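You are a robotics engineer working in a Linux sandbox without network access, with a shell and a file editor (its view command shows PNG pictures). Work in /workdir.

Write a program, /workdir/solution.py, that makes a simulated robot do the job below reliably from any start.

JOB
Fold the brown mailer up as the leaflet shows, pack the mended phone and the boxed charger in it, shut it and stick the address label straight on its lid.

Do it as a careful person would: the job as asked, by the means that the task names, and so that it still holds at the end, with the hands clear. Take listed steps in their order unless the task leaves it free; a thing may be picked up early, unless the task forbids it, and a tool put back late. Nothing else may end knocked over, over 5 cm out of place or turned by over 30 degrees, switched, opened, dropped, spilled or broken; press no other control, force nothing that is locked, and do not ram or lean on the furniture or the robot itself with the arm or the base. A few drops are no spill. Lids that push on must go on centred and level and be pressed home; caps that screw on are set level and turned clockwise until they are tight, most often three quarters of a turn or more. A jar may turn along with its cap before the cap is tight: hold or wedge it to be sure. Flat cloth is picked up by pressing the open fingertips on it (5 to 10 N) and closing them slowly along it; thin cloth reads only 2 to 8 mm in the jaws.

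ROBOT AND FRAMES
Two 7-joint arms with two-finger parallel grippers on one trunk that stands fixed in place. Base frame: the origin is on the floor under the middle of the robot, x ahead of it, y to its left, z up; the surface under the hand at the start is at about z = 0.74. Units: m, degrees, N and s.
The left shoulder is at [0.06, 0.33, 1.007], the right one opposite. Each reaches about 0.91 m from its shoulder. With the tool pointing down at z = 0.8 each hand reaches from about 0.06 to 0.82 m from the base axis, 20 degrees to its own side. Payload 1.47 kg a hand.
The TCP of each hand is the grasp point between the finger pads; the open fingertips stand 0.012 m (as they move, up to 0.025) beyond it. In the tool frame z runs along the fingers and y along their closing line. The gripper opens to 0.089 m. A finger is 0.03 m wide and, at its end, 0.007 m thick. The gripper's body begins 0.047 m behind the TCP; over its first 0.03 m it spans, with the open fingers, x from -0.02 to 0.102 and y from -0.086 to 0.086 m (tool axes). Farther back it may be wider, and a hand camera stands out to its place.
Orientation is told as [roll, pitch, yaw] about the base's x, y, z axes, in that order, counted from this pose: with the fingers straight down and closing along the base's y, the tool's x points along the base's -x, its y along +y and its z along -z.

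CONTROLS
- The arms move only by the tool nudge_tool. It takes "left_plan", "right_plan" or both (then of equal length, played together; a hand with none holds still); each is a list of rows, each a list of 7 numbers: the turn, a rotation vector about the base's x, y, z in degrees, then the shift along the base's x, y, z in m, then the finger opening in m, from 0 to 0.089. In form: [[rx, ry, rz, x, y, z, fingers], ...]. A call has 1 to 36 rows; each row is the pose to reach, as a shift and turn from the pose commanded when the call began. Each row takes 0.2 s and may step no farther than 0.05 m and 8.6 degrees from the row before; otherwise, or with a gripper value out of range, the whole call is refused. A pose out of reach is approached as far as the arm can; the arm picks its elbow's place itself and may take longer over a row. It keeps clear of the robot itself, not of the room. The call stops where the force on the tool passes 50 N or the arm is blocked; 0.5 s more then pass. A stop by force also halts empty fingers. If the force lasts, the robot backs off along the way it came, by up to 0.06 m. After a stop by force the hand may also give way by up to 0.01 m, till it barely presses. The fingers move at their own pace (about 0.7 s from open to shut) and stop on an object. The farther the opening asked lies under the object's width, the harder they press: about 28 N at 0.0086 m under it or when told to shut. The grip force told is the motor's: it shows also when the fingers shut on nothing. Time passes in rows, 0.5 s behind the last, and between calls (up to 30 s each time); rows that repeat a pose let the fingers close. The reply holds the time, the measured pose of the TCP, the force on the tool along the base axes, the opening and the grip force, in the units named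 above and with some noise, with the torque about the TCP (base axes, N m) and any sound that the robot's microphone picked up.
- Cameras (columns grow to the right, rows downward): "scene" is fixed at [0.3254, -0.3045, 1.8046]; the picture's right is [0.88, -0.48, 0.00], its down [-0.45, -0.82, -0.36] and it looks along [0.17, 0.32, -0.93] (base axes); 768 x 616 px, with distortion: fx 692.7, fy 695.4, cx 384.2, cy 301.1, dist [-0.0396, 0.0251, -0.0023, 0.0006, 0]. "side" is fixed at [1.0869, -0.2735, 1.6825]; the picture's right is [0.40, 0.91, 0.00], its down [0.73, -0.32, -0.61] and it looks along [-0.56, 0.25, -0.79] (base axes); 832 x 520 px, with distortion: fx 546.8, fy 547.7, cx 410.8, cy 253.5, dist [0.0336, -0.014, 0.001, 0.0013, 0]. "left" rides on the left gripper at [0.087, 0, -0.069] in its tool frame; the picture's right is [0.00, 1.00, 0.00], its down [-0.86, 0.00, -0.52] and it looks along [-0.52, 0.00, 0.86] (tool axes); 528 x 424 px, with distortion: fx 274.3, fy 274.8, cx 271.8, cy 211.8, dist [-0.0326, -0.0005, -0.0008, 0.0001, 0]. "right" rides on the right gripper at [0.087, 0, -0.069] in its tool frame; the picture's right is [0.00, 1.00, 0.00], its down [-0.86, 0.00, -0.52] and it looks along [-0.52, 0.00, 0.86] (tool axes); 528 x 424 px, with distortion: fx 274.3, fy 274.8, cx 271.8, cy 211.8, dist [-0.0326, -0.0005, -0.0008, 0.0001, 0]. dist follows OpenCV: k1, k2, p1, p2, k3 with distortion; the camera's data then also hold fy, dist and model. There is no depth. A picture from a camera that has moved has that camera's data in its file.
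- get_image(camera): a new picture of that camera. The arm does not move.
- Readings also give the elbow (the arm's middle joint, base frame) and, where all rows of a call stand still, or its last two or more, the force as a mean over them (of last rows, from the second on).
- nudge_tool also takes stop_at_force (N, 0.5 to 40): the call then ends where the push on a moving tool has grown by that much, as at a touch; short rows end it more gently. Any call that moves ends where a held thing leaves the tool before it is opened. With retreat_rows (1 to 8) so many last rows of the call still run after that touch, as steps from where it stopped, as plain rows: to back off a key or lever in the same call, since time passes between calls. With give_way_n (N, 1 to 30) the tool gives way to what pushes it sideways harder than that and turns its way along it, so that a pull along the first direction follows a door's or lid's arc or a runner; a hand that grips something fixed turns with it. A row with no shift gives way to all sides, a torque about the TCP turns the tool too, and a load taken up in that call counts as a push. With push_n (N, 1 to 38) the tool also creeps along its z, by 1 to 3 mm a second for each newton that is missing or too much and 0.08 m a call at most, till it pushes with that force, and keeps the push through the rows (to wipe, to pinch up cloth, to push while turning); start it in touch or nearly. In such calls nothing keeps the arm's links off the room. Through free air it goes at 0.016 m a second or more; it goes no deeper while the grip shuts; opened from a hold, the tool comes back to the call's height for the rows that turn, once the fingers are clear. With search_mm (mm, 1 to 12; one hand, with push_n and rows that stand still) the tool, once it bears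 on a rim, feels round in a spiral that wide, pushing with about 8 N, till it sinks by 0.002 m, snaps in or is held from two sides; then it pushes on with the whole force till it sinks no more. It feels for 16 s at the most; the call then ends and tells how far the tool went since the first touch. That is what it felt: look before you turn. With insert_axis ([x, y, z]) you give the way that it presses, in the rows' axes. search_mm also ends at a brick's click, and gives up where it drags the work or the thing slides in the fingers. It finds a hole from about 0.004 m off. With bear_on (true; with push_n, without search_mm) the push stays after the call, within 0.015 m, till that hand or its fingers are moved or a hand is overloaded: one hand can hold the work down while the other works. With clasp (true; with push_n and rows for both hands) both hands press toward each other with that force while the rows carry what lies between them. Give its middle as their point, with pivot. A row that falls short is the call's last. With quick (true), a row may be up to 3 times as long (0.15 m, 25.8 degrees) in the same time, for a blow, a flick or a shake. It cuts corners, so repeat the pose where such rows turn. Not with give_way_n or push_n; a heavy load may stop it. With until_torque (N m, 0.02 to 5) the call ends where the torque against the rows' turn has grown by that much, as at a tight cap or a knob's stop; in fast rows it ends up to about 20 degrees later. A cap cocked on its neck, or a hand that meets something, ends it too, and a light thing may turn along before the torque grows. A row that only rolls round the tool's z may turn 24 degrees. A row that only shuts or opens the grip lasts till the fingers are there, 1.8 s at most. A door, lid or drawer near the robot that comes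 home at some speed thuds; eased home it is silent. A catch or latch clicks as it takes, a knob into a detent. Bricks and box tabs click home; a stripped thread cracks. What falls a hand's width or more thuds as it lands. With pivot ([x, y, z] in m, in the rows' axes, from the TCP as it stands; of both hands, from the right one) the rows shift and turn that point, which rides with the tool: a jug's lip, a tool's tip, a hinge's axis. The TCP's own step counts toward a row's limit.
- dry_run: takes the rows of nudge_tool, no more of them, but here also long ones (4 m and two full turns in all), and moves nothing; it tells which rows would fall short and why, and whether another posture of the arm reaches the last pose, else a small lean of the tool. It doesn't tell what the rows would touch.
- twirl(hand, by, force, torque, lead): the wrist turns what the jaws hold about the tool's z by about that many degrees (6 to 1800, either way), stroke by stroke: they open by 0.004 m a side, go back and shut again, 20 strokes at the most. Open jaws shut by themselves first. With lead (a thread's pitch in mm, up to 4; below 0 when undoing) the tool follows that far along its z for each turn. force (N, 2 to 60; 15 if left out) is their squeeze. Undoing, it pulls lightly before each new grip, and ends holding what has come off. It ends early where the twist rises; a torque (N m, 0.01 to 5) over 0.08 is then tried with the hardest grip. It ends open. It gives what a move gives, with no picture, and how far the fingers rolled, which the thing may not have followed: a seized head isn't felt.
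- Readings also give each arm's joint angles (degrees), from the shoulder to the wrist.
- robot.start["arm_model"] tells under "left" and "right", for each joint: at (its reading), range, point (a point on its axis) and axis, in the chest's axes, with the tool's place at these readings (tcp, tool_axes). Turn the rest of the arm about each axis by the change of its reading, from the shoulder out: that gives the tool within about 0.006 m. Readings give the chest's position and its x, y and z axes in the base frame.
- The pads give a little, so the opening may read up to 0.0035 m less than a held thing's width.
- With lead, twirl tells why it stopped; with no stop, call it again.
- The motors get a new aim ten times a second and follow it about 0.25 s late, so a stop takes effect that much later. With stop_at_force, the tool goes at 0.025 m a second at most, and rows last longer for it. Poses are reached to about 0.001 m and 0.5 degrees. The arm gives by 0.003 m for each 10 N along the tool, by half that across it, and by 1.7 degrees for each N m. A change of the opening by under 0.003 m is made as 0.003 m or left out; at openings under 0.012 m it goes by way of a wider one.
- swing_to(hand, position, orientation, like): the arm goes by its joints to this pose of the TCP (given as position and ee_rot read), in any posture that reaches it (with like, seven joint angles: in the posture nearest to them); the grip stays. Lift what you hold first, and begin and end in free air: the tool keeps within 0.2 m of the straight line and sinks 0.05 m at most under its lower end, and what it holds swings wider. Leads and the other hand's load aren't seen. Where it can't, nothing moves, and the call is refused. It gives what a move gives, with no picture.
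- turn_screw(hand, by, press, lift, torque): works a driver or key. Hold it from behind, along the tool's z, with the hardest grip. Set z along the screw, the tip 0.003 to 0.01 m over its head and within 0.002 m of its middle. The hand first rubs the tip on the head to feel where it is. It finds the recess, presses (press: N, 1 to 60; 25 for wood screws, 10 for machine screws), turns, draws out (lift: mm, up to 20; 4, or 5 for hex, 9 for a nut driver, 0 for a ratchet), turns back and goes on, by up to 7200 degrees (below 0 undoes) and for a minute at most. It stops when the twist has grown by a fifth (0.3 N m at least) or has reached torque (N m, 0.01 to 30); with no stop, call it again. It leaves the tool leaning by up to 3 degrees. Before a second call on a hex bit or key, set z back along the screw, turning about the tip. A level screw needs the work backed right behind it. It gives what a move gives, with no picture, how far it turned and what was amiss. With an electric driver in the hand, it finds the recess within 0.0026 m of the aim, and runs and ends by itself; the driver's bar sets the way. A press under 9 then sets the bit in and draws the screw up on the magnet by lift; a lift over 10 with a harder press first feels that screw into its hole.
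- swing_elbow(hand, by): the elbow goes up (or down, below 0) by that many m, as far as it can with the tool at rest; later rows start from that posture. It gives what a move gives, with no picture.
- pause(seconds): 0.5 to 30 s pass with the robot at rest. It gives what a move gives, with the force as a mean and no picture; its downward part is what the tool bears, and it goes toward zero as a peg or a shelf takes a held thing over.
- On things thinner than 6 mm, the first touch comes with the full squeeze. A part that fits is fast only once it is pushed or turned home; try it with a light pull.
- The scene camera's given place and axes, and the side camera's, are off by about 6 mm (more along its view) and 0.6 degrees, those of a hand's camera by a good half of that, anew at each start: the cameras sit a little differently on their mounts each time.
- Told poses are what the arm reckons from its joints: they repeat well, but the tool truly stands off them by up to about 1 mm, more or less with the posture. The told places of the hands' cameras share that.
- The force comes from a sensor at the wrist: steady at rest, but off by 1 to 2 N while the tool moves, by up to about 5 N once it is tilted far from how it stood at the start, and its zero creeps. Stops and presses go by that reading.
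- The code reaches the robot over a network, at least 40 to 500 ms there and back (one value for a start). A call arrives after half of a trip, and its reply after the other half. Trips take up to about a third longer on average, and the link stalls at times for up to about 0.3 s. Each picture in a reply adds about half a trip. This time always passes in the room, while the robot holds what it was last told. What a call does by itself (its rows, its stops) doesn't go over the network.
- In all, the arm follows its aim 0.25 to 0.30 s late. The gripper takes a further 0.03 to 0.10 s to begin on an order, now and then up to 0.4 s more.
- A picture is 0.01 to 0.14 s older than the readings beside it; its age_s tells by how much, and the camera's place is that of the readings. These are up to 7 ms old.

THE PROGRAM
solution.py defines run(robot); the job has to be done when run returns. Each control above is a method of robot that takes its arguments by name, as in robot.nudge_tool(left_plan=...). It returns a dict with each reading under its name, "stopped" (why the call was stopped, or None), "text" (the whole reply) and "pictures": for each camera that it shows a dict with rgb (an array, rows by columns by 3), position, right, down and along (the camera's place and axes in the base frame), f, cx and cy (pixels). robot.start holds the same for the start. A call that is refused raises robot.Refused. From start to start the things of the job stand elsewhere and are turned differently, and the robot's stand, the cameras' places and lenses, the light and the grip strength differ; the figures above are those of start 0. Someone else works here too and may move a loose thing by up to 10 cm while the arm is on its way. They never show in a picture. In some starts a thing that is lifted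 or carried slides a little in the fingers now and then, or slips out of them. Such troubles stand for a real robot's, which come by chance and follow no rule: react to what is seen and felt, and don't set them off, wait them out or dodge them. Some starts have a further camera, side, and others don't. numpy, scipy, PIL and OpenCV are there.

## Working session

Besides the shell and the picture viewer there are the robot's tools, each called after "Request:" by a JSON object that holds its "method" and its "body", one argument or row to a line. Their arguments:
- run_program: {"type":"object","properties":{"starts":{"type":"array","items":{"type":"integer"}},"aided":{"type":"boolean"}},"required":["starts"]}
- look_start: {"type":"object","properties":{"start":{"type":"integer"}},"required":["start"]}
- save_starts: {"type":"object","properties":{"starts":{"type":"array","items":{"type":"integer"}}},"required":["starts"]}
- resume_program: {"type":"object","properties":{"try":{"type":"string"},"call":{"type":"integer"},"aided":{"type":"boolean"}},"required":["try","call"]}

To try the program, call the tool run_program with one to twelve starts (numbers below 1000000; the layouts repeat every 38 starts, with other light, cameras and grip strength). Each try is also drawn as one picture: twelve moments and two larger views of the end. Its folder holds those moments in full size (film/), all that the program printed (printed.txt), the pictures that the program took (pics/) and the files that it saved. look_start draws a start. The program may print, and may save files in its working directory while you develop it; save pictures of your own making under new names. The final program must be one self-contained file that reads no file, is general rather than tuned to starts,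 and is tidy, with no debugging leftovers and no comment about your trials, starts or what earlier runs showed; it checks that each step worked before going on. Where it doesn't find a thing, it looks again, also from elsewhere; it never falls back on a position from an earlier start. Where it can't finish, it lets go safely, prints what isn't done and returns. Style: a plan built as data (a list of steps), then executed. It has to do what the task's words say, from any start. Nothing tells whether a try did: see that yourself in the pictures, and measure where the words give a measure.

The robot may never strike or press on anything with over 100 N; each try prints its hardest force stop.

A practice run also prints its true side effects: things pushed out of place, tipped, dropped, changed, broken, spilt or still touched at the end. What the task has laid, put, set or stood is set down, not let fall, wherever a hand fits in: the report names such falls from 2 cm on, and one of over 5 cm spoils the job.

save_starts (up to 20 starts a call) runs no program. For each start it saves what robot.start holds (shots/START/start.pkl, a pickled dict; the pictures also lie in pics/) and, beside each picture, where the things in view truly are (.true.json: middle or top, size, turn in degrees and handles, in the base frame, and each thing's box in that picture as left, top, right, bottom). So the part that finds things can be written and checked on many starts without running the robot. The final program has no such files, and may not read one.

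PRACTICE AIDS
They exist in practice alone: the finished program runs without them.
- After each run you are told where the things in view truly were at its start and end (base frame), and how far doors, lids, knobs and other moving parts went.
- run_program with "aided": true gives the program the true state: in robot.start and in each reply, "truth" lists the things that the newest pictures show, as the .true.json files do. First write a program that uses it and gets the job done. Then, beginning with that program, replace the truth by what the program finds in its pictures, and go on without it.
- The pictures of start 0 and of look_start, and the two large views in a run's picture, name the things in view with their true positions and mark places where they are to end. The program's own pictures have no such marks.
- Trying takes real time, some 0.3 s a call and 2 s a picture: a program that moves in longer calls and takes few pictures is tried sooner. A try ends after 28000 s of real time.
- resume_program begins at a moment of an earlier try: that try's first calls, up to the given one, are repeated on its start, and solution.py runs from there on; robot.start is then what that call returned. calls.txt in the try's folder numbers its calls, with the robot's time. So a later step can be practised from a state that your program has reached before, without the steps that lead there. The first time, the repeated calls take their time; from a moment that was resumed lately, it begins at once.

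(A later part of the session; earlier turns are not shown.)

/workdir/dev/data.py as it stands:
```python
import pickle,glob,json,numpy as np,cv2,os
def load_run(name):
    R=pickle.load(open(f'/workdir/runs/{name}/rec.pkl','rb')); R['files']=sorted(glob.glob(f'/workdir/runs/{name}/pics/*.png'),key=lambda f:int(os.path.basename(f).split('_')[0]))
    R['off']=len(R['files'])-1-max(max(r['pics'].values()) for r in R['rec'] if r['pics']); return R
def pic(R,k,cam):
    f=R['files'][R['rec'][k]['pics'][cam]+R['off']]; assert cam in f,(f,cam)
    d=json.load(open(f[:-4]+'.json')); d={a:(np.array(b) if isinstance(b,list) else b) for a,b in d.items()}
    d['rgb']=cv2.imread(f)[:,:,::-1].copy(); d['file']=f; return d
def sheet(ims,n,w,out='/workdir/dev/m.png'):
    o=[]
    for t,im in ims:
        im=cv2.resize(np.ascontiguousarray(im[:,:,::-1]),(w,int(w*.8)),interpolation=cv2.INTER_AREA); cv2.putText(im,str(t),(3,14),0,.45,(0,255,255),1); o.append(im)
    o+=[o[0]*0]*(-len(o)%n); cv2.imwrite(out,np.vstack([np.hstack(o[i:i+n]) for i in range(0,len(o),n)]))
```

```bash
cd /workdir; sed -n 430,860p src/c_steps.py
```

```text
    make_way(job, LEFT, 180, goal)
    job.hold(FRONT_WALL, RIGHT)
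    slide(job, RIGHT, goal)
    arms.go(RIGHT, *[goal.pose(RIGHT, *on_front_wall(87, height, 270)) for height in (37, 33)], step=3, turn=3, dwell=1)
    box = job.see({'front wall': 87, 'right outer wall': 32})

    def behind(u, v, z=112):
        return box.pose(LEFT, (u, v, z), 180, (0, 40), point=(-15, 0, 0))

    arms.go(LEFT, behind(0, 215, 160), behind(125, 190, 130), behind(125, 104))
    arms.go(LEFT, behind(44, 104), step=14, dwell=1)
    job.note('pushed')
    arms.go(LEFT, behind(95, 104), behind(95, 190, 130), behind(0, 215, 150), step=25)


def roll_side(job, hand, grip):
    """Raise one outer wall, roll the inner wall over the ears and press its tab into the slot."""
    if hand in job.locked:
        return
    job.hold(grip, -hand)
    arms, box, clicks = job.arms, job.box, job.arms.clicks

    def straddling(angle, radius, outer):
        """One finger lies on the outer wall at this height, the other is at this angle and radius from its top."""
        inner, outer = np.array([93.3 - radius * sind(angle), 62.5 + radius * cosd(angle)]), np.array([95, outer])
        gap = inner - outer
        return box.pose(hand, (6, *(inner + outer) / 2), 180, (0, np.degrees(np.arctan2(gap[1], -gap[0]))), np.hypot(*gap))

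    def on_outer_wall(lean, height, opening):
        at = (6, 93.3 + height * sind(lean) + 1.5 * cosd(lean), 1.5 + height * cosd(lean) - 1.5 * sind(lean))
        return box.pose(hand, at, 180, (0, lean), opening, (0, -opening / 2, 0))

    def inside(z, v, lean=0, opening=89, yaw=200, u=12):
        return box.pose(hand, (u, v, z), yaw, (0, lean), opening, (15, opening / 2, 0))

    def entering(v, z, lean, opening):
        return box.pose(hand, (6, v + opening / 2 * cosd(lean), z - opening / 2 * sind(lean)), 180, (0, lean), opening)

    arms.travel(hand, entering(215, 150, 40, 0))
    arms.go(hand, entering(235, 100, 40, 0), entering(228, 32, 40, 0))
    arms.go(hand, *itertools.starmap(entering, ((208, 35, 40, 0), (196, 56, 42, 0), (174, 82, 48, 10), (152, 99, 54, 25),
                                                (128, 106, 60, 45), (104, 96, 60, 45), (78, 86, 60, 45))), step=12, dwell=1)
    arms.go(hand, *itertools.starmap(straddling, ((60, 30, 45), (90, 30, 45), (105, 30, 41), (120, 30, 39), (135, 31, 38),
                                                  (146, 30, 38))), step=6, turn=6, dwell=1)
    job.note('first push')
    # Squeezing the free end toward the outer wall moves the bend from the top crease into the inner one.
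    arms.go(hand, on_outer_wall(2, 42, 45), on_outer_wall(8, 50, 80), on_outer_wall(20, 55, 80), step=10)
    arms.go(hand, on_outer_wall(20, 55, 68), gripped(on_outer_wall(20, 55, 63), 52), step=3, dwell=3)
    job.note('squeezed')
    arms.go(hand, gripped(on_outer_wall(20, 48, 63), 57), gripped(on_outer_wall(20, 30, 62), 56),
            gripped(on_outer_wall(20, 16, 58), 52), step=6, dwell=1)
    job.note('dragged')
    arms.go(hand, on_outer_wall(20, 24, 60), on_outer_wall(20, 26, 80), step=5, dwell=1)
    arms.go(hand, on_outer_wall(20, 52, 82), straddling(68, 75, 50), straddling(45, 66, 48), straddling(45, 45, 46), step=12, dwell=1)
    arms.go(hand, straddling(75, 44, 45), straddling(100, 41, 43), step=8, dwell=1)
    arms.go(hand, straddling(120, 37, 40), straddling(135, 33, 38), straddling(146, 30, 38), step=6, turn=6, dwell=1)
    job.note('second push')
    # The inner finger leads the tab over the slot while the open hand's knuckle presses on the ridge.
    arms.go(hand, inside(37, 77, 0, 30, 180, 22), inside(37, 77, 0, 55, 185, 20), inside(34, 77), inside(22, 78, -3),
            inside(18, 87, -7), inside(15, 94, -8), step=7, turn=4, dwell=2)
    for depth in (-2, -7, -11, -14, -17):
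        arms.go(hand, inside(depth, 95, -8), step=3, dwell=1)
        job.note('lock')
        if arms.clicks > clicks:
            job.locked.add(hand)
        if arms.force(hand)[2] > (27 if hand in job.locked else 41):
            break
    arms.go(hand, inside(4, 88, -4), inside(20, 78), step=6)
    arms.settle(hand, inside(40, 76), inside(90, 76), inside(160, 120), beside(box, hand, 200, 89), step=25)
    if hand not in job.locked:
        raise Trouble('the tab has not clicked into its slot')


def fold_wing(job, hand):
    """Sweep one wing of the lid forward and pinch it flat on the lid; it springs back to square."""
    arms = job.arms
    job.hold()
    wait(job, hand, 270, 30)
    job.hold(FRONT_WALL, -hand)
    box, lid = job.box, 55

    def at(u, v, z, opening=0, point=(0, 0, 0)):
        return box.pose(hand, (u, v, z), 270, (0, 52), opening, point)

    def sweeping(angle, radius=36, behind=9):
        u = lid - radius * sind(angle) + 2 * cosd(angle) + 6.5 * (angle < 90)
        opening = max(lid + behind - u, 0)
        return at(u, 82 + radius * cosd(angle) + 2 * sind(angle), 124, opening, (-15, -opening / 2, 0))

    arms.go(hand, at(20, 175, 175), at(lid + 20, 170, 150), at(lid + 20, 118, 124, point=(-15, 0, 0)), dwell=1)
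    arms.go(hand, *map(sweeping, range(0, 121, 20)), step=10, dwell=1)
    arms.go(hand, sweeping(135, 34, 6), sweeping(150, 33, 4), at(lid - 1.5, 52, 124, point=(-15, 0, 0)), step=8, dwell=4)
    arms.go(hand, sweeping(150, 33, 5), sweeping(130, 34), sweeping(105, 40), sweeping(80, 45), at(25, 150, 160, 50), step=14)
    arms.go(hand, box.pose(hand, (0, 170, 200), 270, (0, 20), 40))


def on_lid(lid, radius, gap=0):
    """The (u, z) of a point of the lid at this angle (0: upright, 90: shut), or this far off its outer face."""
    return np.array([52 - radius * sind(lid) + gap * cosd(lid), 62.5 + radius * cosd(lid) + gap * sind(lid)])


def fold_tuck(job):
    """Pinch the tuck flap and bend it, while the lid is swung back out of the way of the packing."""
    arms = job.arms
    job.hold(FRONT_WALL, LEFT)
    box = job.box

    def at(lid, tuck, opening=0):
        u, z = on_lid(lid, 100) + (1.2, 0) + 18 * np.array([-sind(lid + tuck), cosd(lid + tuck)])
        return box.pose(RIGHT, (u, 45, z), 270, (-lid - tuck, 0), opening)

    def between(start, end, count):
        return [at(*angles) for angles in np.linspace(start, end, count + 1)[1:]]

    arms.travel(RIGHT, box.pose(RIGHT, (20, 170, 250), 270, (0, 20), 40))
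    arms.go(RIGHT, raised(at(-2, 0, 40), 60), at(-2, 0, 40), dwell=1)
    arms.go(RIGHT, at(-2, 0), dwell=4)
    if not 1.2 < arms.opening(RIGHT) < 6:
        raise Trouble('the tuck flap is not between the fingers')
    arms.go(RIGHT, *between((-2, 0), (-50, 50), 5), *between((-50, 50), (-95, 112), 5), step=12, dwell=1)
    arms.go(RIGHT, *between((-95, 112), (-50, 60), 4), step=15)
    arms.go(RIGHT, at(-50, 60, 30), dwell=2)
    arms.go(RIGHT, shifted(arms.pose[RIGHT], (-10, 0, 60)), box.pose(RIGHT, (20, 200, 220), 270, opening=30))


# ---------------------------------------------------------------- packing

def grasp_for(place):
    """The right hand's yaw for closing across a thing, and the lean along the thing that brings a far one in reach."""
    yaw = (place.yaw - 70) % 180 + 70
    outward = np.array([place.x, place.y]) - RIGHT_SHOULDER
    lack = np.degrees(max(0, np.linalg.norm(outward) - 690) / 270)
    share = outward @ (cosd(yaw), sind(yaw)) / np.linalg.norm(outward)
    return yaw, -np.clip(lack * share / max(share ** 2, 0.1), -18, 18)


def set_down(arms, hand, lowest, opening):
    """Lower what the hand holds until it is borne, and open the fingers."""
    arms.go(hand, at_height(arms.pose[hand], lowest), step=4, loaded=True, stop_at_force=3)
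    arms.go(hand, raised(arms.pose[hand], 1))
    arms.go(hand, gripped(arms.pose[hand], opening), dwell=2)


def over_thing(place, z, opening):
    yaw, lean = grasp_for(place)
    return np.array([place.x, place.y, TABLE + z, yaw, lean * cosd(yaw), lean * sind(yaw), opening])


def hover_over(job, name, place, opening):
    """Bring the open fingers just above a thing, following it if it is moved.  Returns its place."""
    arms = job.arms
    for _ in range(5):
        arms.go(RIGHT, at_height(arms.pose[RIGHT], max(120, arms.pose[RIGHT][2] - TABLE)),
                over_thing(place, 120, opening), over_thing(place, 60, opening), dwell=1)
        aimed, place = place, job.find(name)
        if np.hypot(place.x - aimed.x, place.y - aimed.y) < 10:
            return place
    raise Trouble(f'the {name} does not stay in one place')


def pack(job, name):
    """Take a thing from where it lies and lay it in the middle of the box."""
    arms, sight, width = job.arms, job.sight, THINGS[name].size[1]
    job.hold()
    arms.go(LEFT, job.box.pose(LEFT, (-20, 230, 170), 270, opening=89))
    place = job.find(name)
    if sight.in_mailer(place):
        return
    place = hover_over(job, name, place, width + 26)
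    (yaw, lean), foot, floor = grasp_for(place), sight.ground(name, place)[0], sight.ground(name, job.box)[0]
    bite = 5 + 15 * sind(abs(lean))

    def in_box(u, v, z, opening=width - 12):
        frame = Frame(*job.box.place((u, v, 0))[:2], job.box.yaw + (90 if yaw < 180 else 270))
        return gripped(frame.pose(LEFT, (0, 0, z + bite), 0, (lean, 0), width), opening)

    def carried(*way, step):
        arms.go(RIGHT, *way, step=step, dwell=1, loaded=True)
        if abs(arms.opening(RIGHT) - width) > 5:
            raise Trouble(f'the {name} is not between the fingers')

    arms.go(RIGHT, over_thing(place, 45, width + 22), over_thing(place, foot + bite, width + 22), step=15, dwell=1)
    arms.go(RIGHT, gripped(over_thing(place, foot + bite, width), width - 12), dwell=3)
    carried(at_height(arms.pose[RIGHT], 36 + bite), step=15)
    carried(in_box(-25, -180, 36), step=25)
    job.see()
    carried(in_box(-20, -175, 80), in_box(-20, 0, 80), in_box(0, 0, 72), in_box(0, 0, floor + 16), step=20)
    set_down(arms, RIGHT, floor + bite - 5, width + 8)
    arms.go(RIGHT, raised(arms.pose[RIGHT], 20), in_box(-10, 0, 115, width + 8), step=25, dwell=1)
    sight.places[name] = job.box
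    if not sight.in_mailer(job.find(name)):
        raise Trouble(f'the {name} is not in the box')
    arms.go(RIGHT, in_box(-25, -200, 150, width + 8))


# ---------------------------------------------------------------- shutting

def shut_lid(job):
    """Fork lid and tuck flap, fold the flap under, lead it in behind the front wall and press the lid home."""
    arms = job.arms
    job.hold()
    arms.travel(RIGHT, job.box.pose(RIGHT, (-25, 200, 170), 270, opening=44))
    box = job.see()
    if job.sight.folds['lid'] > -30:
        raise Trouble('the lid does not lean back far enough to be forked')

    def fork(lid, tuck, lean=0, opening=None):
        """The front finger lies on the tuck flap, the rear one on the lid or at this opening from the front one."""
        flap = lid + tuck
        normal, across = np.array([cosd(flap), sind(flap)]), np.array([cosd(lean), -sind(lean)])
        clear = 1.5 + max(0, 6.5 * across @ normal, 12.5 * across @ normal - 9 * sind(flap + lean))
        front = on_lid(lid, 100) + 37 * np.array([-sind(flap), cosd(flap)]) + clear * normal
        if opening is None:
            outer = np.array([cosd(lid), sind(lid)])
            opening = (on_lid(lid, 0, 1.5) - front) @ outer / (across @ outer)
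        u, z = front + across * opening / 2
        return box.pose(RIGHT, (u, -25, z), 270, (lean, np.interp(lid, (-40, -3), (25, 0))), opening)

    def leading(front, lid, radius=56):
        rear = on_lid(lid, radius, 1.5)
        gap, (u, z) = rear - front, (rear + front) / 2
        return box.pose(RIGHT, (u, -25, z), 270, (-np.degrees(np.arctan2(gap[1], gap[0])), 0), np.hypot(*gap))

    def backstop(u, v, z):
        return box.pose(LEFT, (u, v, z), 180, (0, 50), point=(-15, 0, 0))

    start = fork(-49, 56, 0, 44)
    arms.move({RIGHT: [box.pose(RIGHT, (110, 190, 200), 270, (0, 25), 44), box.pose(RIGHT, (175, 150, 170), 270, (0, 25), 44),
                       shifted(start, 15 * box.axes[:, 0]), start],
               LEFT: [box.pose(LEFT, (0, 200, 170), 200, (0, 20)), backstop(70, 180, 135)]})
    arms.go(RIGHT, *[fork(lid, tuck, 0, 44) for lid, tuck in ((-40, 57), (-30, 61), (-15, 70), (-5, 82), (-2, 100), (0, 118))],
            step=14, dwell=1)
    arms.go(RIGHT, fork(10, 118, 0, 44))
    arms.go(LEFT, backstop(70, 117, 85), backstop(64, 40, 28), backstop(54, 40, 28), dwell=1)
    arms.go(RIGHT, fork(12, 118, 0, 41), fork(15, 120), fork(22, 120), fork(30, 120), step=10, dwell=1)
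    arms.go(RIGHT, fork(40, 120, -2), fork(46, 120, -7), fork(52, 119, -11), step=8, dwell=1)
    arms.go(RIGHT, fork(57, 118, -15), leading((-40, 74), 66), leading((-43, 70), 75), step=5, turn=4, dwell=1)
    arms.go(RIGHT, leading((-54, 69), 82), leading((-68, 66), 88, 60), step=5, turn=4, dwell=1)
    pressed = raised(arms.pose[RIGHT], -12)
    arms.go(RIGHT, pressed, pressed, raised(pressed, 14), step=3)
    arms.move({RIGHT: [raised(pressed, 40), box.pose(RIGHT, (0, 170, 170), 270, opening=70)],
               LEFT: [backstop(66, 40, 28), backstop(70, 170, 135)]}, step=20, dwell=1)


# ---------------------------------------------------------------- labelling

def pinching(frame, swivel, pitch, u, z, opening=0):
    """The left hand at the near edge of a label in this frame, with the foremost corner of its lower pad at (u, z).

    The hand swivels in the plane of its pads, which leaves the label's bend as it is.
    """
    pose = frame.pose(LEFT, (0, 0, 0), 270, (pitch - 90, 0), opening)
    normal = attitude(pose)[:, 1] * np.sign(attitude(pose)[2, 1])
    axes = rot(normal, swivel) @ attitude(pose)
    bite = frame.place((u, 18 - 8 * np.sign(swivel) + 0.45 * max(swivel, 0), z)) + min(abs(swivel), 30) / 8 * attitude(pose)[:, 2]
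    return pose_like(pose, bite + 15 * np.sign(swivel) * axes[:, 0] + normal * opening / 2, axes)


def label_grasp(job, label):
    """The plainest swivel and pitch that reach the label and the lid, and the arm's posture at both."""
    arms, wall = job.arms, max(420, label.y + 110)
    for swivel, pitch in sorted(itertools.product((0, 10, -10, 20, -20, 30), (40, 50, 60)), key=lambda s: abs(s[0]) + 1.5 * s[1]):
        picks = arms.safe_postures(LEFT, [pinching(label, swivel, pitch, *at) for at in ((-45, 160), (-50, 62), (-14, 62))], wall)
        lays = picks and arms.safe_postures(LEFT, [pinching(job.box, swivel, 40, *at) for at in ((-10, 160), (-11, 69), (-60, 95))], wall)
        pairs = [(pick, lay) for pick in picks for lay in lays if arms.lowest(LEFT, pick, lay) > 125]
        if pairs:
            return swivel, pitch, *min(pairs, key=lambda pair: np.abs(pair[0] - pair[1]).max())
    raise Trouble('the label cannot be reached')


def on_lid_top(box, u, v, z, lean=0):
    """The shut right hand over the shut lid."""
    return box.pose(RIGHT, (u, v, z), 270, (lean, 0), point=(0, 6.5 * (lean > 0), 0))


def peel_label(job):
    """Pinch the label's free edge and peel it off its feeder.  Returns the swivel, and the posture for laying it."""
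    arms = job.arms
    label = job.sight.places['label']
    for _ in range(3):
        swivel, pitch, pick, lay = label_grasp(job, label)
        job.note(f'style {swivel} {pitch} {pick.round()} {lay.round()}')
        arms.swing(LEFT, pinching(label, swivel, pitch, -45, 160), pick)
        aimed, label = label, job.find('label')
        if label.distance(aimed) < 20:
            break
    at = partial(pinching, label, swivel, pitch)
    arms.go(LEFT, at(-50, 62, 30), at(-14, 62, 30), step=15, dwell=1)
    arms.go(LEFT, at(-14, 72, 24), at(-14, 80, 14), step=4, dwell=1)
    arms.go(LEFT, at(-14, 80), dwell=4)
    arms.go(LEFT, at(-22, 92), at(-40, 118), step=5)
    arms.go(LEFT, at(-45, 160), step=15, dwell=1)
    if job.sight.find('label'):
        raise Trouble('the label is still on its feeder')
    return swivel, lay


def lay_label(job):
    """Lay the label on the middle of the lid, and hold its far edge down while the fingers leave it."""
    arms = job.arms
    job.hold()
    arms.travel(LEFT, job.box.pose(LEFT, (20, 200, 190), 180))
    if job.sight.in_mailer(job.find('label')):
        return
    arms.go(RIGHT, on_lid_top(job.box, 60, 190, 170, 20))
    swivel, lay = peel_label(job)
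    arms.swing(LEFT, pinching(job.box, swivel, 40, -10, 160), lay)
    box = job.see()
    at, pressing = partial(pinching, box, swivel, 40), partial(on_lid_top, box)
    arms.go(LEFT, at(-4, 92), step=10, dwell=1)
    job.note('near')
    arms.go(LEFT, at(-4, 86), at(-8, 78), at(-11.5, 69), step=3, dwell=1)
    arms.go(RIGHT, pressing(30, 22, 105, 30), pressing(17, 22, 72, 30), dwell=1)
    arms.go(RIGHT, pressing(17, 22, 56, 30), step=3, dwell=1)
    job.note('pressed')
    arms.go(LEFT, at(-11.5, 69, 14), dwell=2)
    arms.go(LEFT, at(-30, 70, 14), step=4)
    arms.go(LEFT, at(-60, 95, 14), at(-40, 165, 14), step=15)
    job.note('withdrawn')
    arms.go(RIGHT, pressing(17, 22, 75, 30), step=10)
    arms.go(RIGHT, pressing(60, 150, 130, 20), beside(box, RIGHT, 270))
    wait(job, LEFT, 180)
    if not job.sight.in_mailer(job.find('label')):
        raise Trouble('the label is not on the lid')


def press_label(job):
    """Press the label down all over, and see that it lies straight."""
    arms, label = job.arms, job.sight.places['label']
    arms.go(RIGHT, on_lid_top(label, 15, 30, 80))
    for u, v in itertools.product((15, 0, -15), (30, 0, -30)):
        arms.go(RIGHT, *[on_lid_top(label, u, v, z) for z in (72, 65, 58, 58, 72)], step=7)
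    arms.go(RIGHT, on_lid_top(label, 0, 0, 100), on_lid_top(job.box, 0, 150, 150), dwell=1)
    box, label = job.see(), job.find('label')
    print(f'The label lies {np.linalg.norm(box.local(label.origin)):.0f} mm off the middle of the lid'
          f' and {abs(label.yaw - box.yaw):.1f} degrees askew.')


# ---------------------------------------------------------------- the plan

def survey(job):
    """Look at the flat blank from several sides, which also trues up the cameras, and find the other things."""
    arms, views = job.arms, []
    elsewhere = job.setbacks * np.array([-15, 30, 20])
    for at, yaw, cameras in (((430, 230, 230), 180, CAMERAS), ((630, 320, 250), 180, CAMERAS),
                             ((520, 170, 200), 75, CAMERAS[1:]), ((540, 190, 220), 270, CAMERAS)):
        poses = {hand: ROOM.pose(hand, at + elsewhere, yaw, opening=89) for hand in SIDE}
        for hand in SIDE if not views else ():
            arms.swing(hand, poses[hand])
        arms.move({hand: [pose] for hand, pose in poses.items()}, dwell=1)
        views += job.sight.pictures(cameras)
    job.sight.survey(views)


# folds: the angles that creases are to have after the step; slack: by how much they may fall short.
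Step = namedtuple('Step', 'name action arguments folds slack', defaults=((), {}, 18))


def pair(part, angle):
    return {sided(hand, part): angle for hand in SIDE}


def side_steps(hand):
    side = SIDE[hand]
    return [Step(f'fold the {side} front ear in', fold_ear, (hand, -1), {f'{side} front ear': 85, 'front wall': 71}),
            Step(f'fold the {side} back ear in', fold_ear, (hand, 1), {f'{side} back ear': 78, 'back wall': 71}),
            Step(f'raise the {side} side', raise_side, (hand,), {f'{side} outer wall': 38})]


def double_wall(hand):
    return {'front wall': 88, 'back wall': 86, sided(hand, 'front ear'): 89, sided(hand, 'back ear'): 87,
            sided(hand, 'outer wall'): 89, sided(hand, 'wall top'): 88, sided(hand, 'inner wall'): 91}


PLAN = [
    Step('find the things', survey),
    Step('crease the back wall', crease_back_wall, (), {'back wall': 35}, 10),
    Step('stand the back wall up', stand_back_wall, (), {'back wall': 79, **pair('back ear', -10)}),
    Step('stand the front wall up', stand_front_wall, (), {'front wall': 76}),
    *side_steps(RIGHT),
    *side_steps(LEFT),
    Step('stand the long walls upright', square_tray, (), {'back wall': 81}, 8),
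    Step('roll the left wall down and lock it', roll_side, (LEFT, FRONT_WALL), double_wall(LEFT)),
    Step('roll the right wall down and lock it', roll_side, (RIGHT, SIDE_WALL), double_wall(RIGHT)),
    Step('set the box where there is room', carry_box),
    Step('fold the left wing', fold_wing, (LEFT,), {'left lid wing': 93}),
    Step('fold the right wing', fold_wing, (RIGHT,), {'right lid wing': 93}),
    Step('fold the tuck flap', fold_tuck, (), {'tuck flap': 56, 'lid': -48}),
    Step('pack the phone', pack, ('phone',)),
    Step('pack the charger', pack, ('charger',)),
    Step('shut the lid', shut_lid, (), {'lid': 91, 'tuck flap': 88}, 10),
    Step('lay the label on the lid', lay_label),
    Step('press the label down', press_label),
]
TRIES = 3


def attempt(job, step):
    """Do a step once and check it.  Returns what is amiss, or None."""
    try:
        step.action(job, *step.arguments)
        if step.folds:
            job.see(step.folds)
    except (Trouble, job.robot.Refused) as trouble:
        let_go(job)
        return str(trouble)
    short = [name for name, angle in step.folds.items() if np.sign(angle) * (angle - job.sight.folds[name]) > step.slack]
    return 'not folded far enough: ' + ', '.join(short) if short else None


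def run(robot):
    job = Job(robot)
    for index, step in enumerate(PLAN):
        for job.setbacks in range(TRIES):
            amiss = attempt(job, step)
            print(f'{step.name}: {amiss or "done"}')
            if not amiss:
                break
        else:
            let_go(job)
            print('Not done:', '; '.join(rest.name for rest in PLAN[index:]))
            return
```

```bash
cd /workdir; cat src/h_log.py; cat src/mk; cat dev/v2.py; cat dev/fk; ls dev; cat dev/edlib.py; cat dev/show.py
```

```text
# ======== dev hook: logging and recording
import pickle,time,traceback
LOG=open('log.txt','w') if not globals().get('FAKE') else None
def log(*a):
    if LOG: print(*a,file=LOG,flush=True)
SH={'front wall':'F','back wall':'B','lid':'lid','tuck flap':'tuck','left front ear':'lfe','right front ear':'rfe','left back ear':'lbe','right back ear':'rbe','left outer wall':'lo','left wall top':'lt','left inner wall':'li','right outer wall':'ro','right wall top':'rt','right inner wall':'ri','left lid wing':'lw','right lid wing':'rw'}
TN={'phone':('mended phone',90),'charger':('boxed charger',0),'label':('address label',90)}
def true_frame(T):
    m=T['brown mailer']; yaw=m['yaw']+90
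    pts=[(T['brown mailer '+k]['pivot'][:2],v) for k,v in (('left outer wall',(0,.0933)),('right outer wall',(0,-.0933)),('front wall',(-.0515,0)),('back wall',(.0515,0))) if 'pivot' in T.get('brown mailer '+k,{})]+[(m['centre'][:2],(0,0))]
    A=np.array([p for p,_ in pts]); B=np.array([v for _,v in pts])
    if np.ptp(B,axis=0).max()>0.15:
        a=A-A.mean(0); c=B-B.mean(0); yaw=np.degrees(np.arctan2((c[:,0]*a[:,1]-c[:,1]*a[:,0]).sum(),(a*c).sum()))
    o=1000*(A.mean(0)-rot(Z,yaw)[:2,:2]@B.mean(0))
    return Frame(o[0],o[1],wrap(yaw))
def true_folds(T): return {k:T['brown mailer '+k]['now'] for k in SH if 'now' in T.get('brown mailer '+k,{})}
def true_thing(T,name):
    t=T[TN[name][0]]; return Frame(1000*t['centre'][0],1000*t['centre'][1],wrap(t['yaw']+TN[name][1])),1000*t['foot_top_z'][0]-TABLE
def hands(arms,F):
    out=''
    for h in SIDE:
        p,R=arms.measured(h); out+=' | %s %.0f %.0f %.0f F%.0f %.0f %.0f o%.1f'%(SIDE[h][0],*F.local(p+R[:,2]*finger_length(arms.opening(h))),*arms.force(h),arms.opening(h))
    return out
def err(F,G,per=360): d=G.local(F.origin); return 'e(%.1f %.1f %.1f)'%(d[0],d[1],wrap(F.yaw-G.yaw,per))
def caller():
    return '/'.join(f.name for f in traceback.extract_stack()[-8:-2] if f.name not in('run','attempt','see','<module>','hold','track','grab','find','g','move','go','settle','record','_note','_attempt','pictures'))[-36:]
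def xyz(F): return float(F.x),float(F.y),float(F.yaw)
class Spy:
    def __init__(s,r): s.r=r; s.start=r.start; s.Refused=r.Refused; s.calls=0; s.n=0; s.T={}; s.P={}; s.rec=[]; s.states=[]; s.notes=[]
    def __getattr__(s,n):
        f=getattr(s.r,n)
        def g(**k):
            try: r=f(**k)
            except s.Refused as e:
                if n!='get_image': log('   REFUSED',n,str(e)[:300])
                raise
            s.calls+=1
            if n=='get_image':
                s.T.update({t['name']:t for t in r.get('truth',[])}); s.P[k['camera']]=s.n; s.n+=1
            else:
                notes=[l for l in r['text'].split('\n') if not l.startswith(('clock','left_','right_','chest','left joints','right joints','stops so far','hardest','truth'))]
                if notes: log('   note[%s]:'%caller(),str(notes)[:200])
                if r['left_elbow'][1]>.44: log('   ELBOW',caller(),r['left_elbow'])
            return r
        return g
    def save(s): pickle.dump(dict(rec=s.rec,states=s.states,start={k:v for k,v in s.start.items() if k!='pictures'}),open('rec.pkl','wb'))
MARKS=[]
_fit,_spot=fit,spot
def fit(*a,**k): r=_fit(*a,**k); MARKS.append('%d/%d'%(r.matched,r.seen)); return r
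def spot(*a,**k): r=_spot(*a,**k); MARKS.append('s%.2f'%r[1]); return r
_Sight=Sight
class Sight(_Sight):
    def record(s,kind,**extra):
        spy=s.robot; spy.rec.append(dict(kind=kind,where=caller(),pics=spy.P,truth=spy.T,now={k:v for k,v in s.arms.now.items() if k not in('pictures','truth')},prior=xyz(s.box),expected=dict(s.expected),**extra))
        spy.T,spy.P={},{}; spy.save(); return spy.rec[-1]
    def pictures(s,cameras=CAMERAS):
        v=super().pictures(cameras); s.record('survey' if 'survey' in caller() else 'look'); return v
    def tell(s,kind,extra='',**more):
        r=s.robot.rec[-1]; r.update(more); T=r['truth']; r['kind']=r['kind'] if r['kind']=='survey' else kind; txt='%.0f %.0f %.1f '%xyz(s.box)
        if 'brown mailer' in T:
            F=true_frame(T); TF=true_folds(T); txt='%.0f %.0f %.1f '%xyz(F)+err(s.box,F)+(' TILT%d'%T['brown mailer']['tilt'] if T['brown mailer'].get('tilt',0)>1 else '')
            txt+=''.join(' %s=%.0f'%(SH[k],v)+('/%.0f'%s.folds[k] if abs(s.folds[k]-v)>6 and kind=='track' else '') for k,v in TF.items() if abs(v)>3 or abs(s.folds[k]-v)>6)
        else: txt+=' '.join('%s~%.0f'%(SH[k],v) for k,v in s.folds.items() if abs(v)>3)
        log('%3d %4.0fs %s [%s]'%(len(s.robot.rec)-1,s.arms.now['clock'],kind,r['where']),' '.join(MARKS),extra,txt,hands(s.arms,s.box)); MARKS.clear()
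    def survey(s,views):
        try: super().survey(views)
        finally: s.tell('survey','edge %.1f'%s.edge+str({k:np.round(xyz(v)).tolist() for k,v in s.places.items()}))
    def track(s,folds):
        ok=super().track(folds); s.tell('track','' if ok else 'LOST',folds=folds); return ok
    def find(s,name):
        p=super().find(name); T=s.robot.rec[-1]['truth']; t=T.get(TN[name][0])
        s.tell('find','%s %s '%(name,p and np.round(xyz(p)).tolist())+(err(p,true_thing(T,name)[0],180) if p and t else '')+(' true %s y%s t%s z%s'%(t['centre'],t['yaw'],t['tilt'],t['foot_top_z']) if t else ''),name=name); return p
def _note(job,tag):
    if globals().get('FAKE'): return 'style' in tag and G_STYLES.append(tag)
    if 'truth' in job.robot.start and tag in NOTES:
        try: job.robot.get_image(camera='side')
        except job.robot.Refused: job.robot.get_image(camera='scene')
        job.sight.record('note'); T=job.robot.rec[-1]['truth']; t=T.get('address label')
        job.sight.tell('note',tag+(' label %s y%s t%s'%(t['centre'],t['yaw'],t['tilt']) if t and tag in('near','pressed','withdrawn') else ''))
    else: log('     ',tag,hands(job.arms,job.box))
NOTES=('near','pressed','withdrawn','second push','fork')
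G_STYLES=[]
Job.note=_note
_run=run; _attempt=attempt
def state(job):
    s=job.sight; GR={BASE:'BASE',SIDE_WALL:'SIDE_WALL',FRONT_WALL:'FRONT_WALL'}
    return dict(errors=np.array(s.errors).tolist(),table={k:v.tolist() for k,v in s.table.items()},box=xyz(s.box),edge=float(s.edge),places={k:xyz(v) for k,v in s.places.items()},
        expected={k:float(v) for k,v in s.expected.items()},folds={k:float(v) for k,v in s.folds.items()},holding=job.holding and (GR[job.holding[0]],job.holding[1]),locked=list(job.locked),
        pose={h:job.arms.pose[h].tolist() for h in SIDE},aim={h:[a.tolist() for a in job.arms.aim[h]] for h in SIDE},now={k:v for k,v in job.arms.now.items() if k not in('pictures','truth','arm_model')})
def attempt(job,step):
    if not globals().get('FAKE'):
        job.robot.states.append(dict(step=step.name,call=job.robot.calls,**state(job))); job.robot.save(); log('==',step.name,'@%d'%job.robot.calls)
    amiss=_attempt(job,step)
    if amiss: log('   AMISS',amiss)
    return amiss
def run(robot):
    t=time.time()
    try: _run(robot if globals().get('FAKE') else Spy(robot))
    except Exception: log(traceback.format_exc()); raise
    log('real',time.time()-t)
#!/bin/sh
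# mk [hooks]: with no hook the notes are left out
cd /workdir/src
if [ $# = 0 ]; then cat a_base.py b_shape.py b_sight.py c_steps.py | grep -v 'job\.note(' > ../solution.py
else cat a_base.py b_shape.py b_sight.py c_steps.py "$@" > ../solution.py; fi
python3 -c "compile(open('../solution.py').read(),'s','exec')"; date
import sys,time; sys.path.insert(0,'/workdir/dev')
from data import *
for f in ('a_base','b_shape','b_sight'): exec(compile(open(f'/workdir/src/{f}.py').read(),f,'exec'))
_h=open('/workdir/src/h_log.py').read(); FAKE=True
exec(_h[:_h.index('class Spy')])
_v=open('/workdir/dev/vis.py').read(); exec(_v[_v.index('class FR'):_v.index('def ground')])
def restored(R,k):
    st=R['states'][1]; S=Sight(None,None); S.errors=np.array(st['errors']); S.table={c:np.array(v,np.float32) for c,v in st['table'].items()}; S.edge=st['edge']
    S.places={n:Frame(*v) for n,v in st['places'].items()}; r=R['rec'][k]; S.box=Frame(*r['prior']); S.expected=dict(r['expected']); S.pictures=lambda:mkviews(R,k); return S
def truefolds(R,k):
    TF=dict.fromkeys(CREASES,0)
    for r in R['rec'][:k+1]: TF.update(true_folds(r['truth']))
    return TF
def diffim(view,frame,folds):
    pixel = np.linalg.norm(frame.place(50 * Z) - view.eye) / view.f
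    mask, margin = view.cover(Mailer(frame, folds).slabs()), 1 + round(2.5 / pixel)
    im=overlay(view,Mailer(frame,folds)); im[view.plain & (view.card > 0.7) & ~grown(mask, margin)]=(255,0,255); im[view.plain&(view.card < 0.3) & ~grown(~mask, margin)]=(0,255,255); return im
#!/bin/sh
cd /workdir; python3 dev/fake2.py $(seq 0 2 37) > /tmp/fa & python3 dev/fake2.py $(seq 1 2 37) > /tmp/fb; wait
cat /tmp/fa /tmp/fb | python3 -c "
import sys,re,collections
D=collections.OrderedDict()
for l in sys.stdin:
    m=re.match(r'(\S+ [A-Za-z][A-Za-z0-9 ]*?) (\d+:.*)',l)
    if m: D.setdefault(m[1],[]).append(m[2].strip())
    else: print(l.strip()[:250])
for k in sorted(D): print(k,' '.join(D[k])[:200])"
am.py
base.py
data.py
e1.py
e10.py
e2.py
e3.py
e3b.py
e4.py
e5.py
e6.py
e7.py
e8.py
e9.py
edge0.py
edges.json
edlib.py
fake.py
fake2.py
fk
geo.py
grid.py
kin.py
labik.py
lay.py
leaf.png
lib.py
m.png
mk
mkres.py
mm.py
mo.py
mont.py
o.py
o2.py
replay.py
s1.py
s2.py
s3.py
show.py
summ.py
t1.py
t2.py
t_f.py
t_like.py
t_o.py
v2.py
vis.py
x.py
x069.py
import re
s='';p=''
def load(path):
    global s,p
    p=path if path.startswith('/') else '/workdir/src/'+path; s=open(p).read()
def save(): open(p,'w').write(s)
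def between(a,b,new):
    global s
    i=s.index(a); j=s.index(b,i); s=s[:i]+new+s[j:]
def rep(a,b):
    global s
    assert s.count(a)>=1,a
    s=s.replace(a,b)
import sys; sys.path.insert(0,'/workdir/dev')
from data import *
ims=[]
for a in sys.argv[1:]:
    if '_start' in a: R=load_run(a); run=a; continue
    k,_,cs=a.partition(':'); k=int(k)
    for c in R['rec'][k]['pics']:
        if not cs or (c[0] if c!='side' else 'd') in cs: ims.append((f'{run[-7:]} {k} {c}',pic(R,k,c)['rgb']))
sheet(ims,3,528)
```

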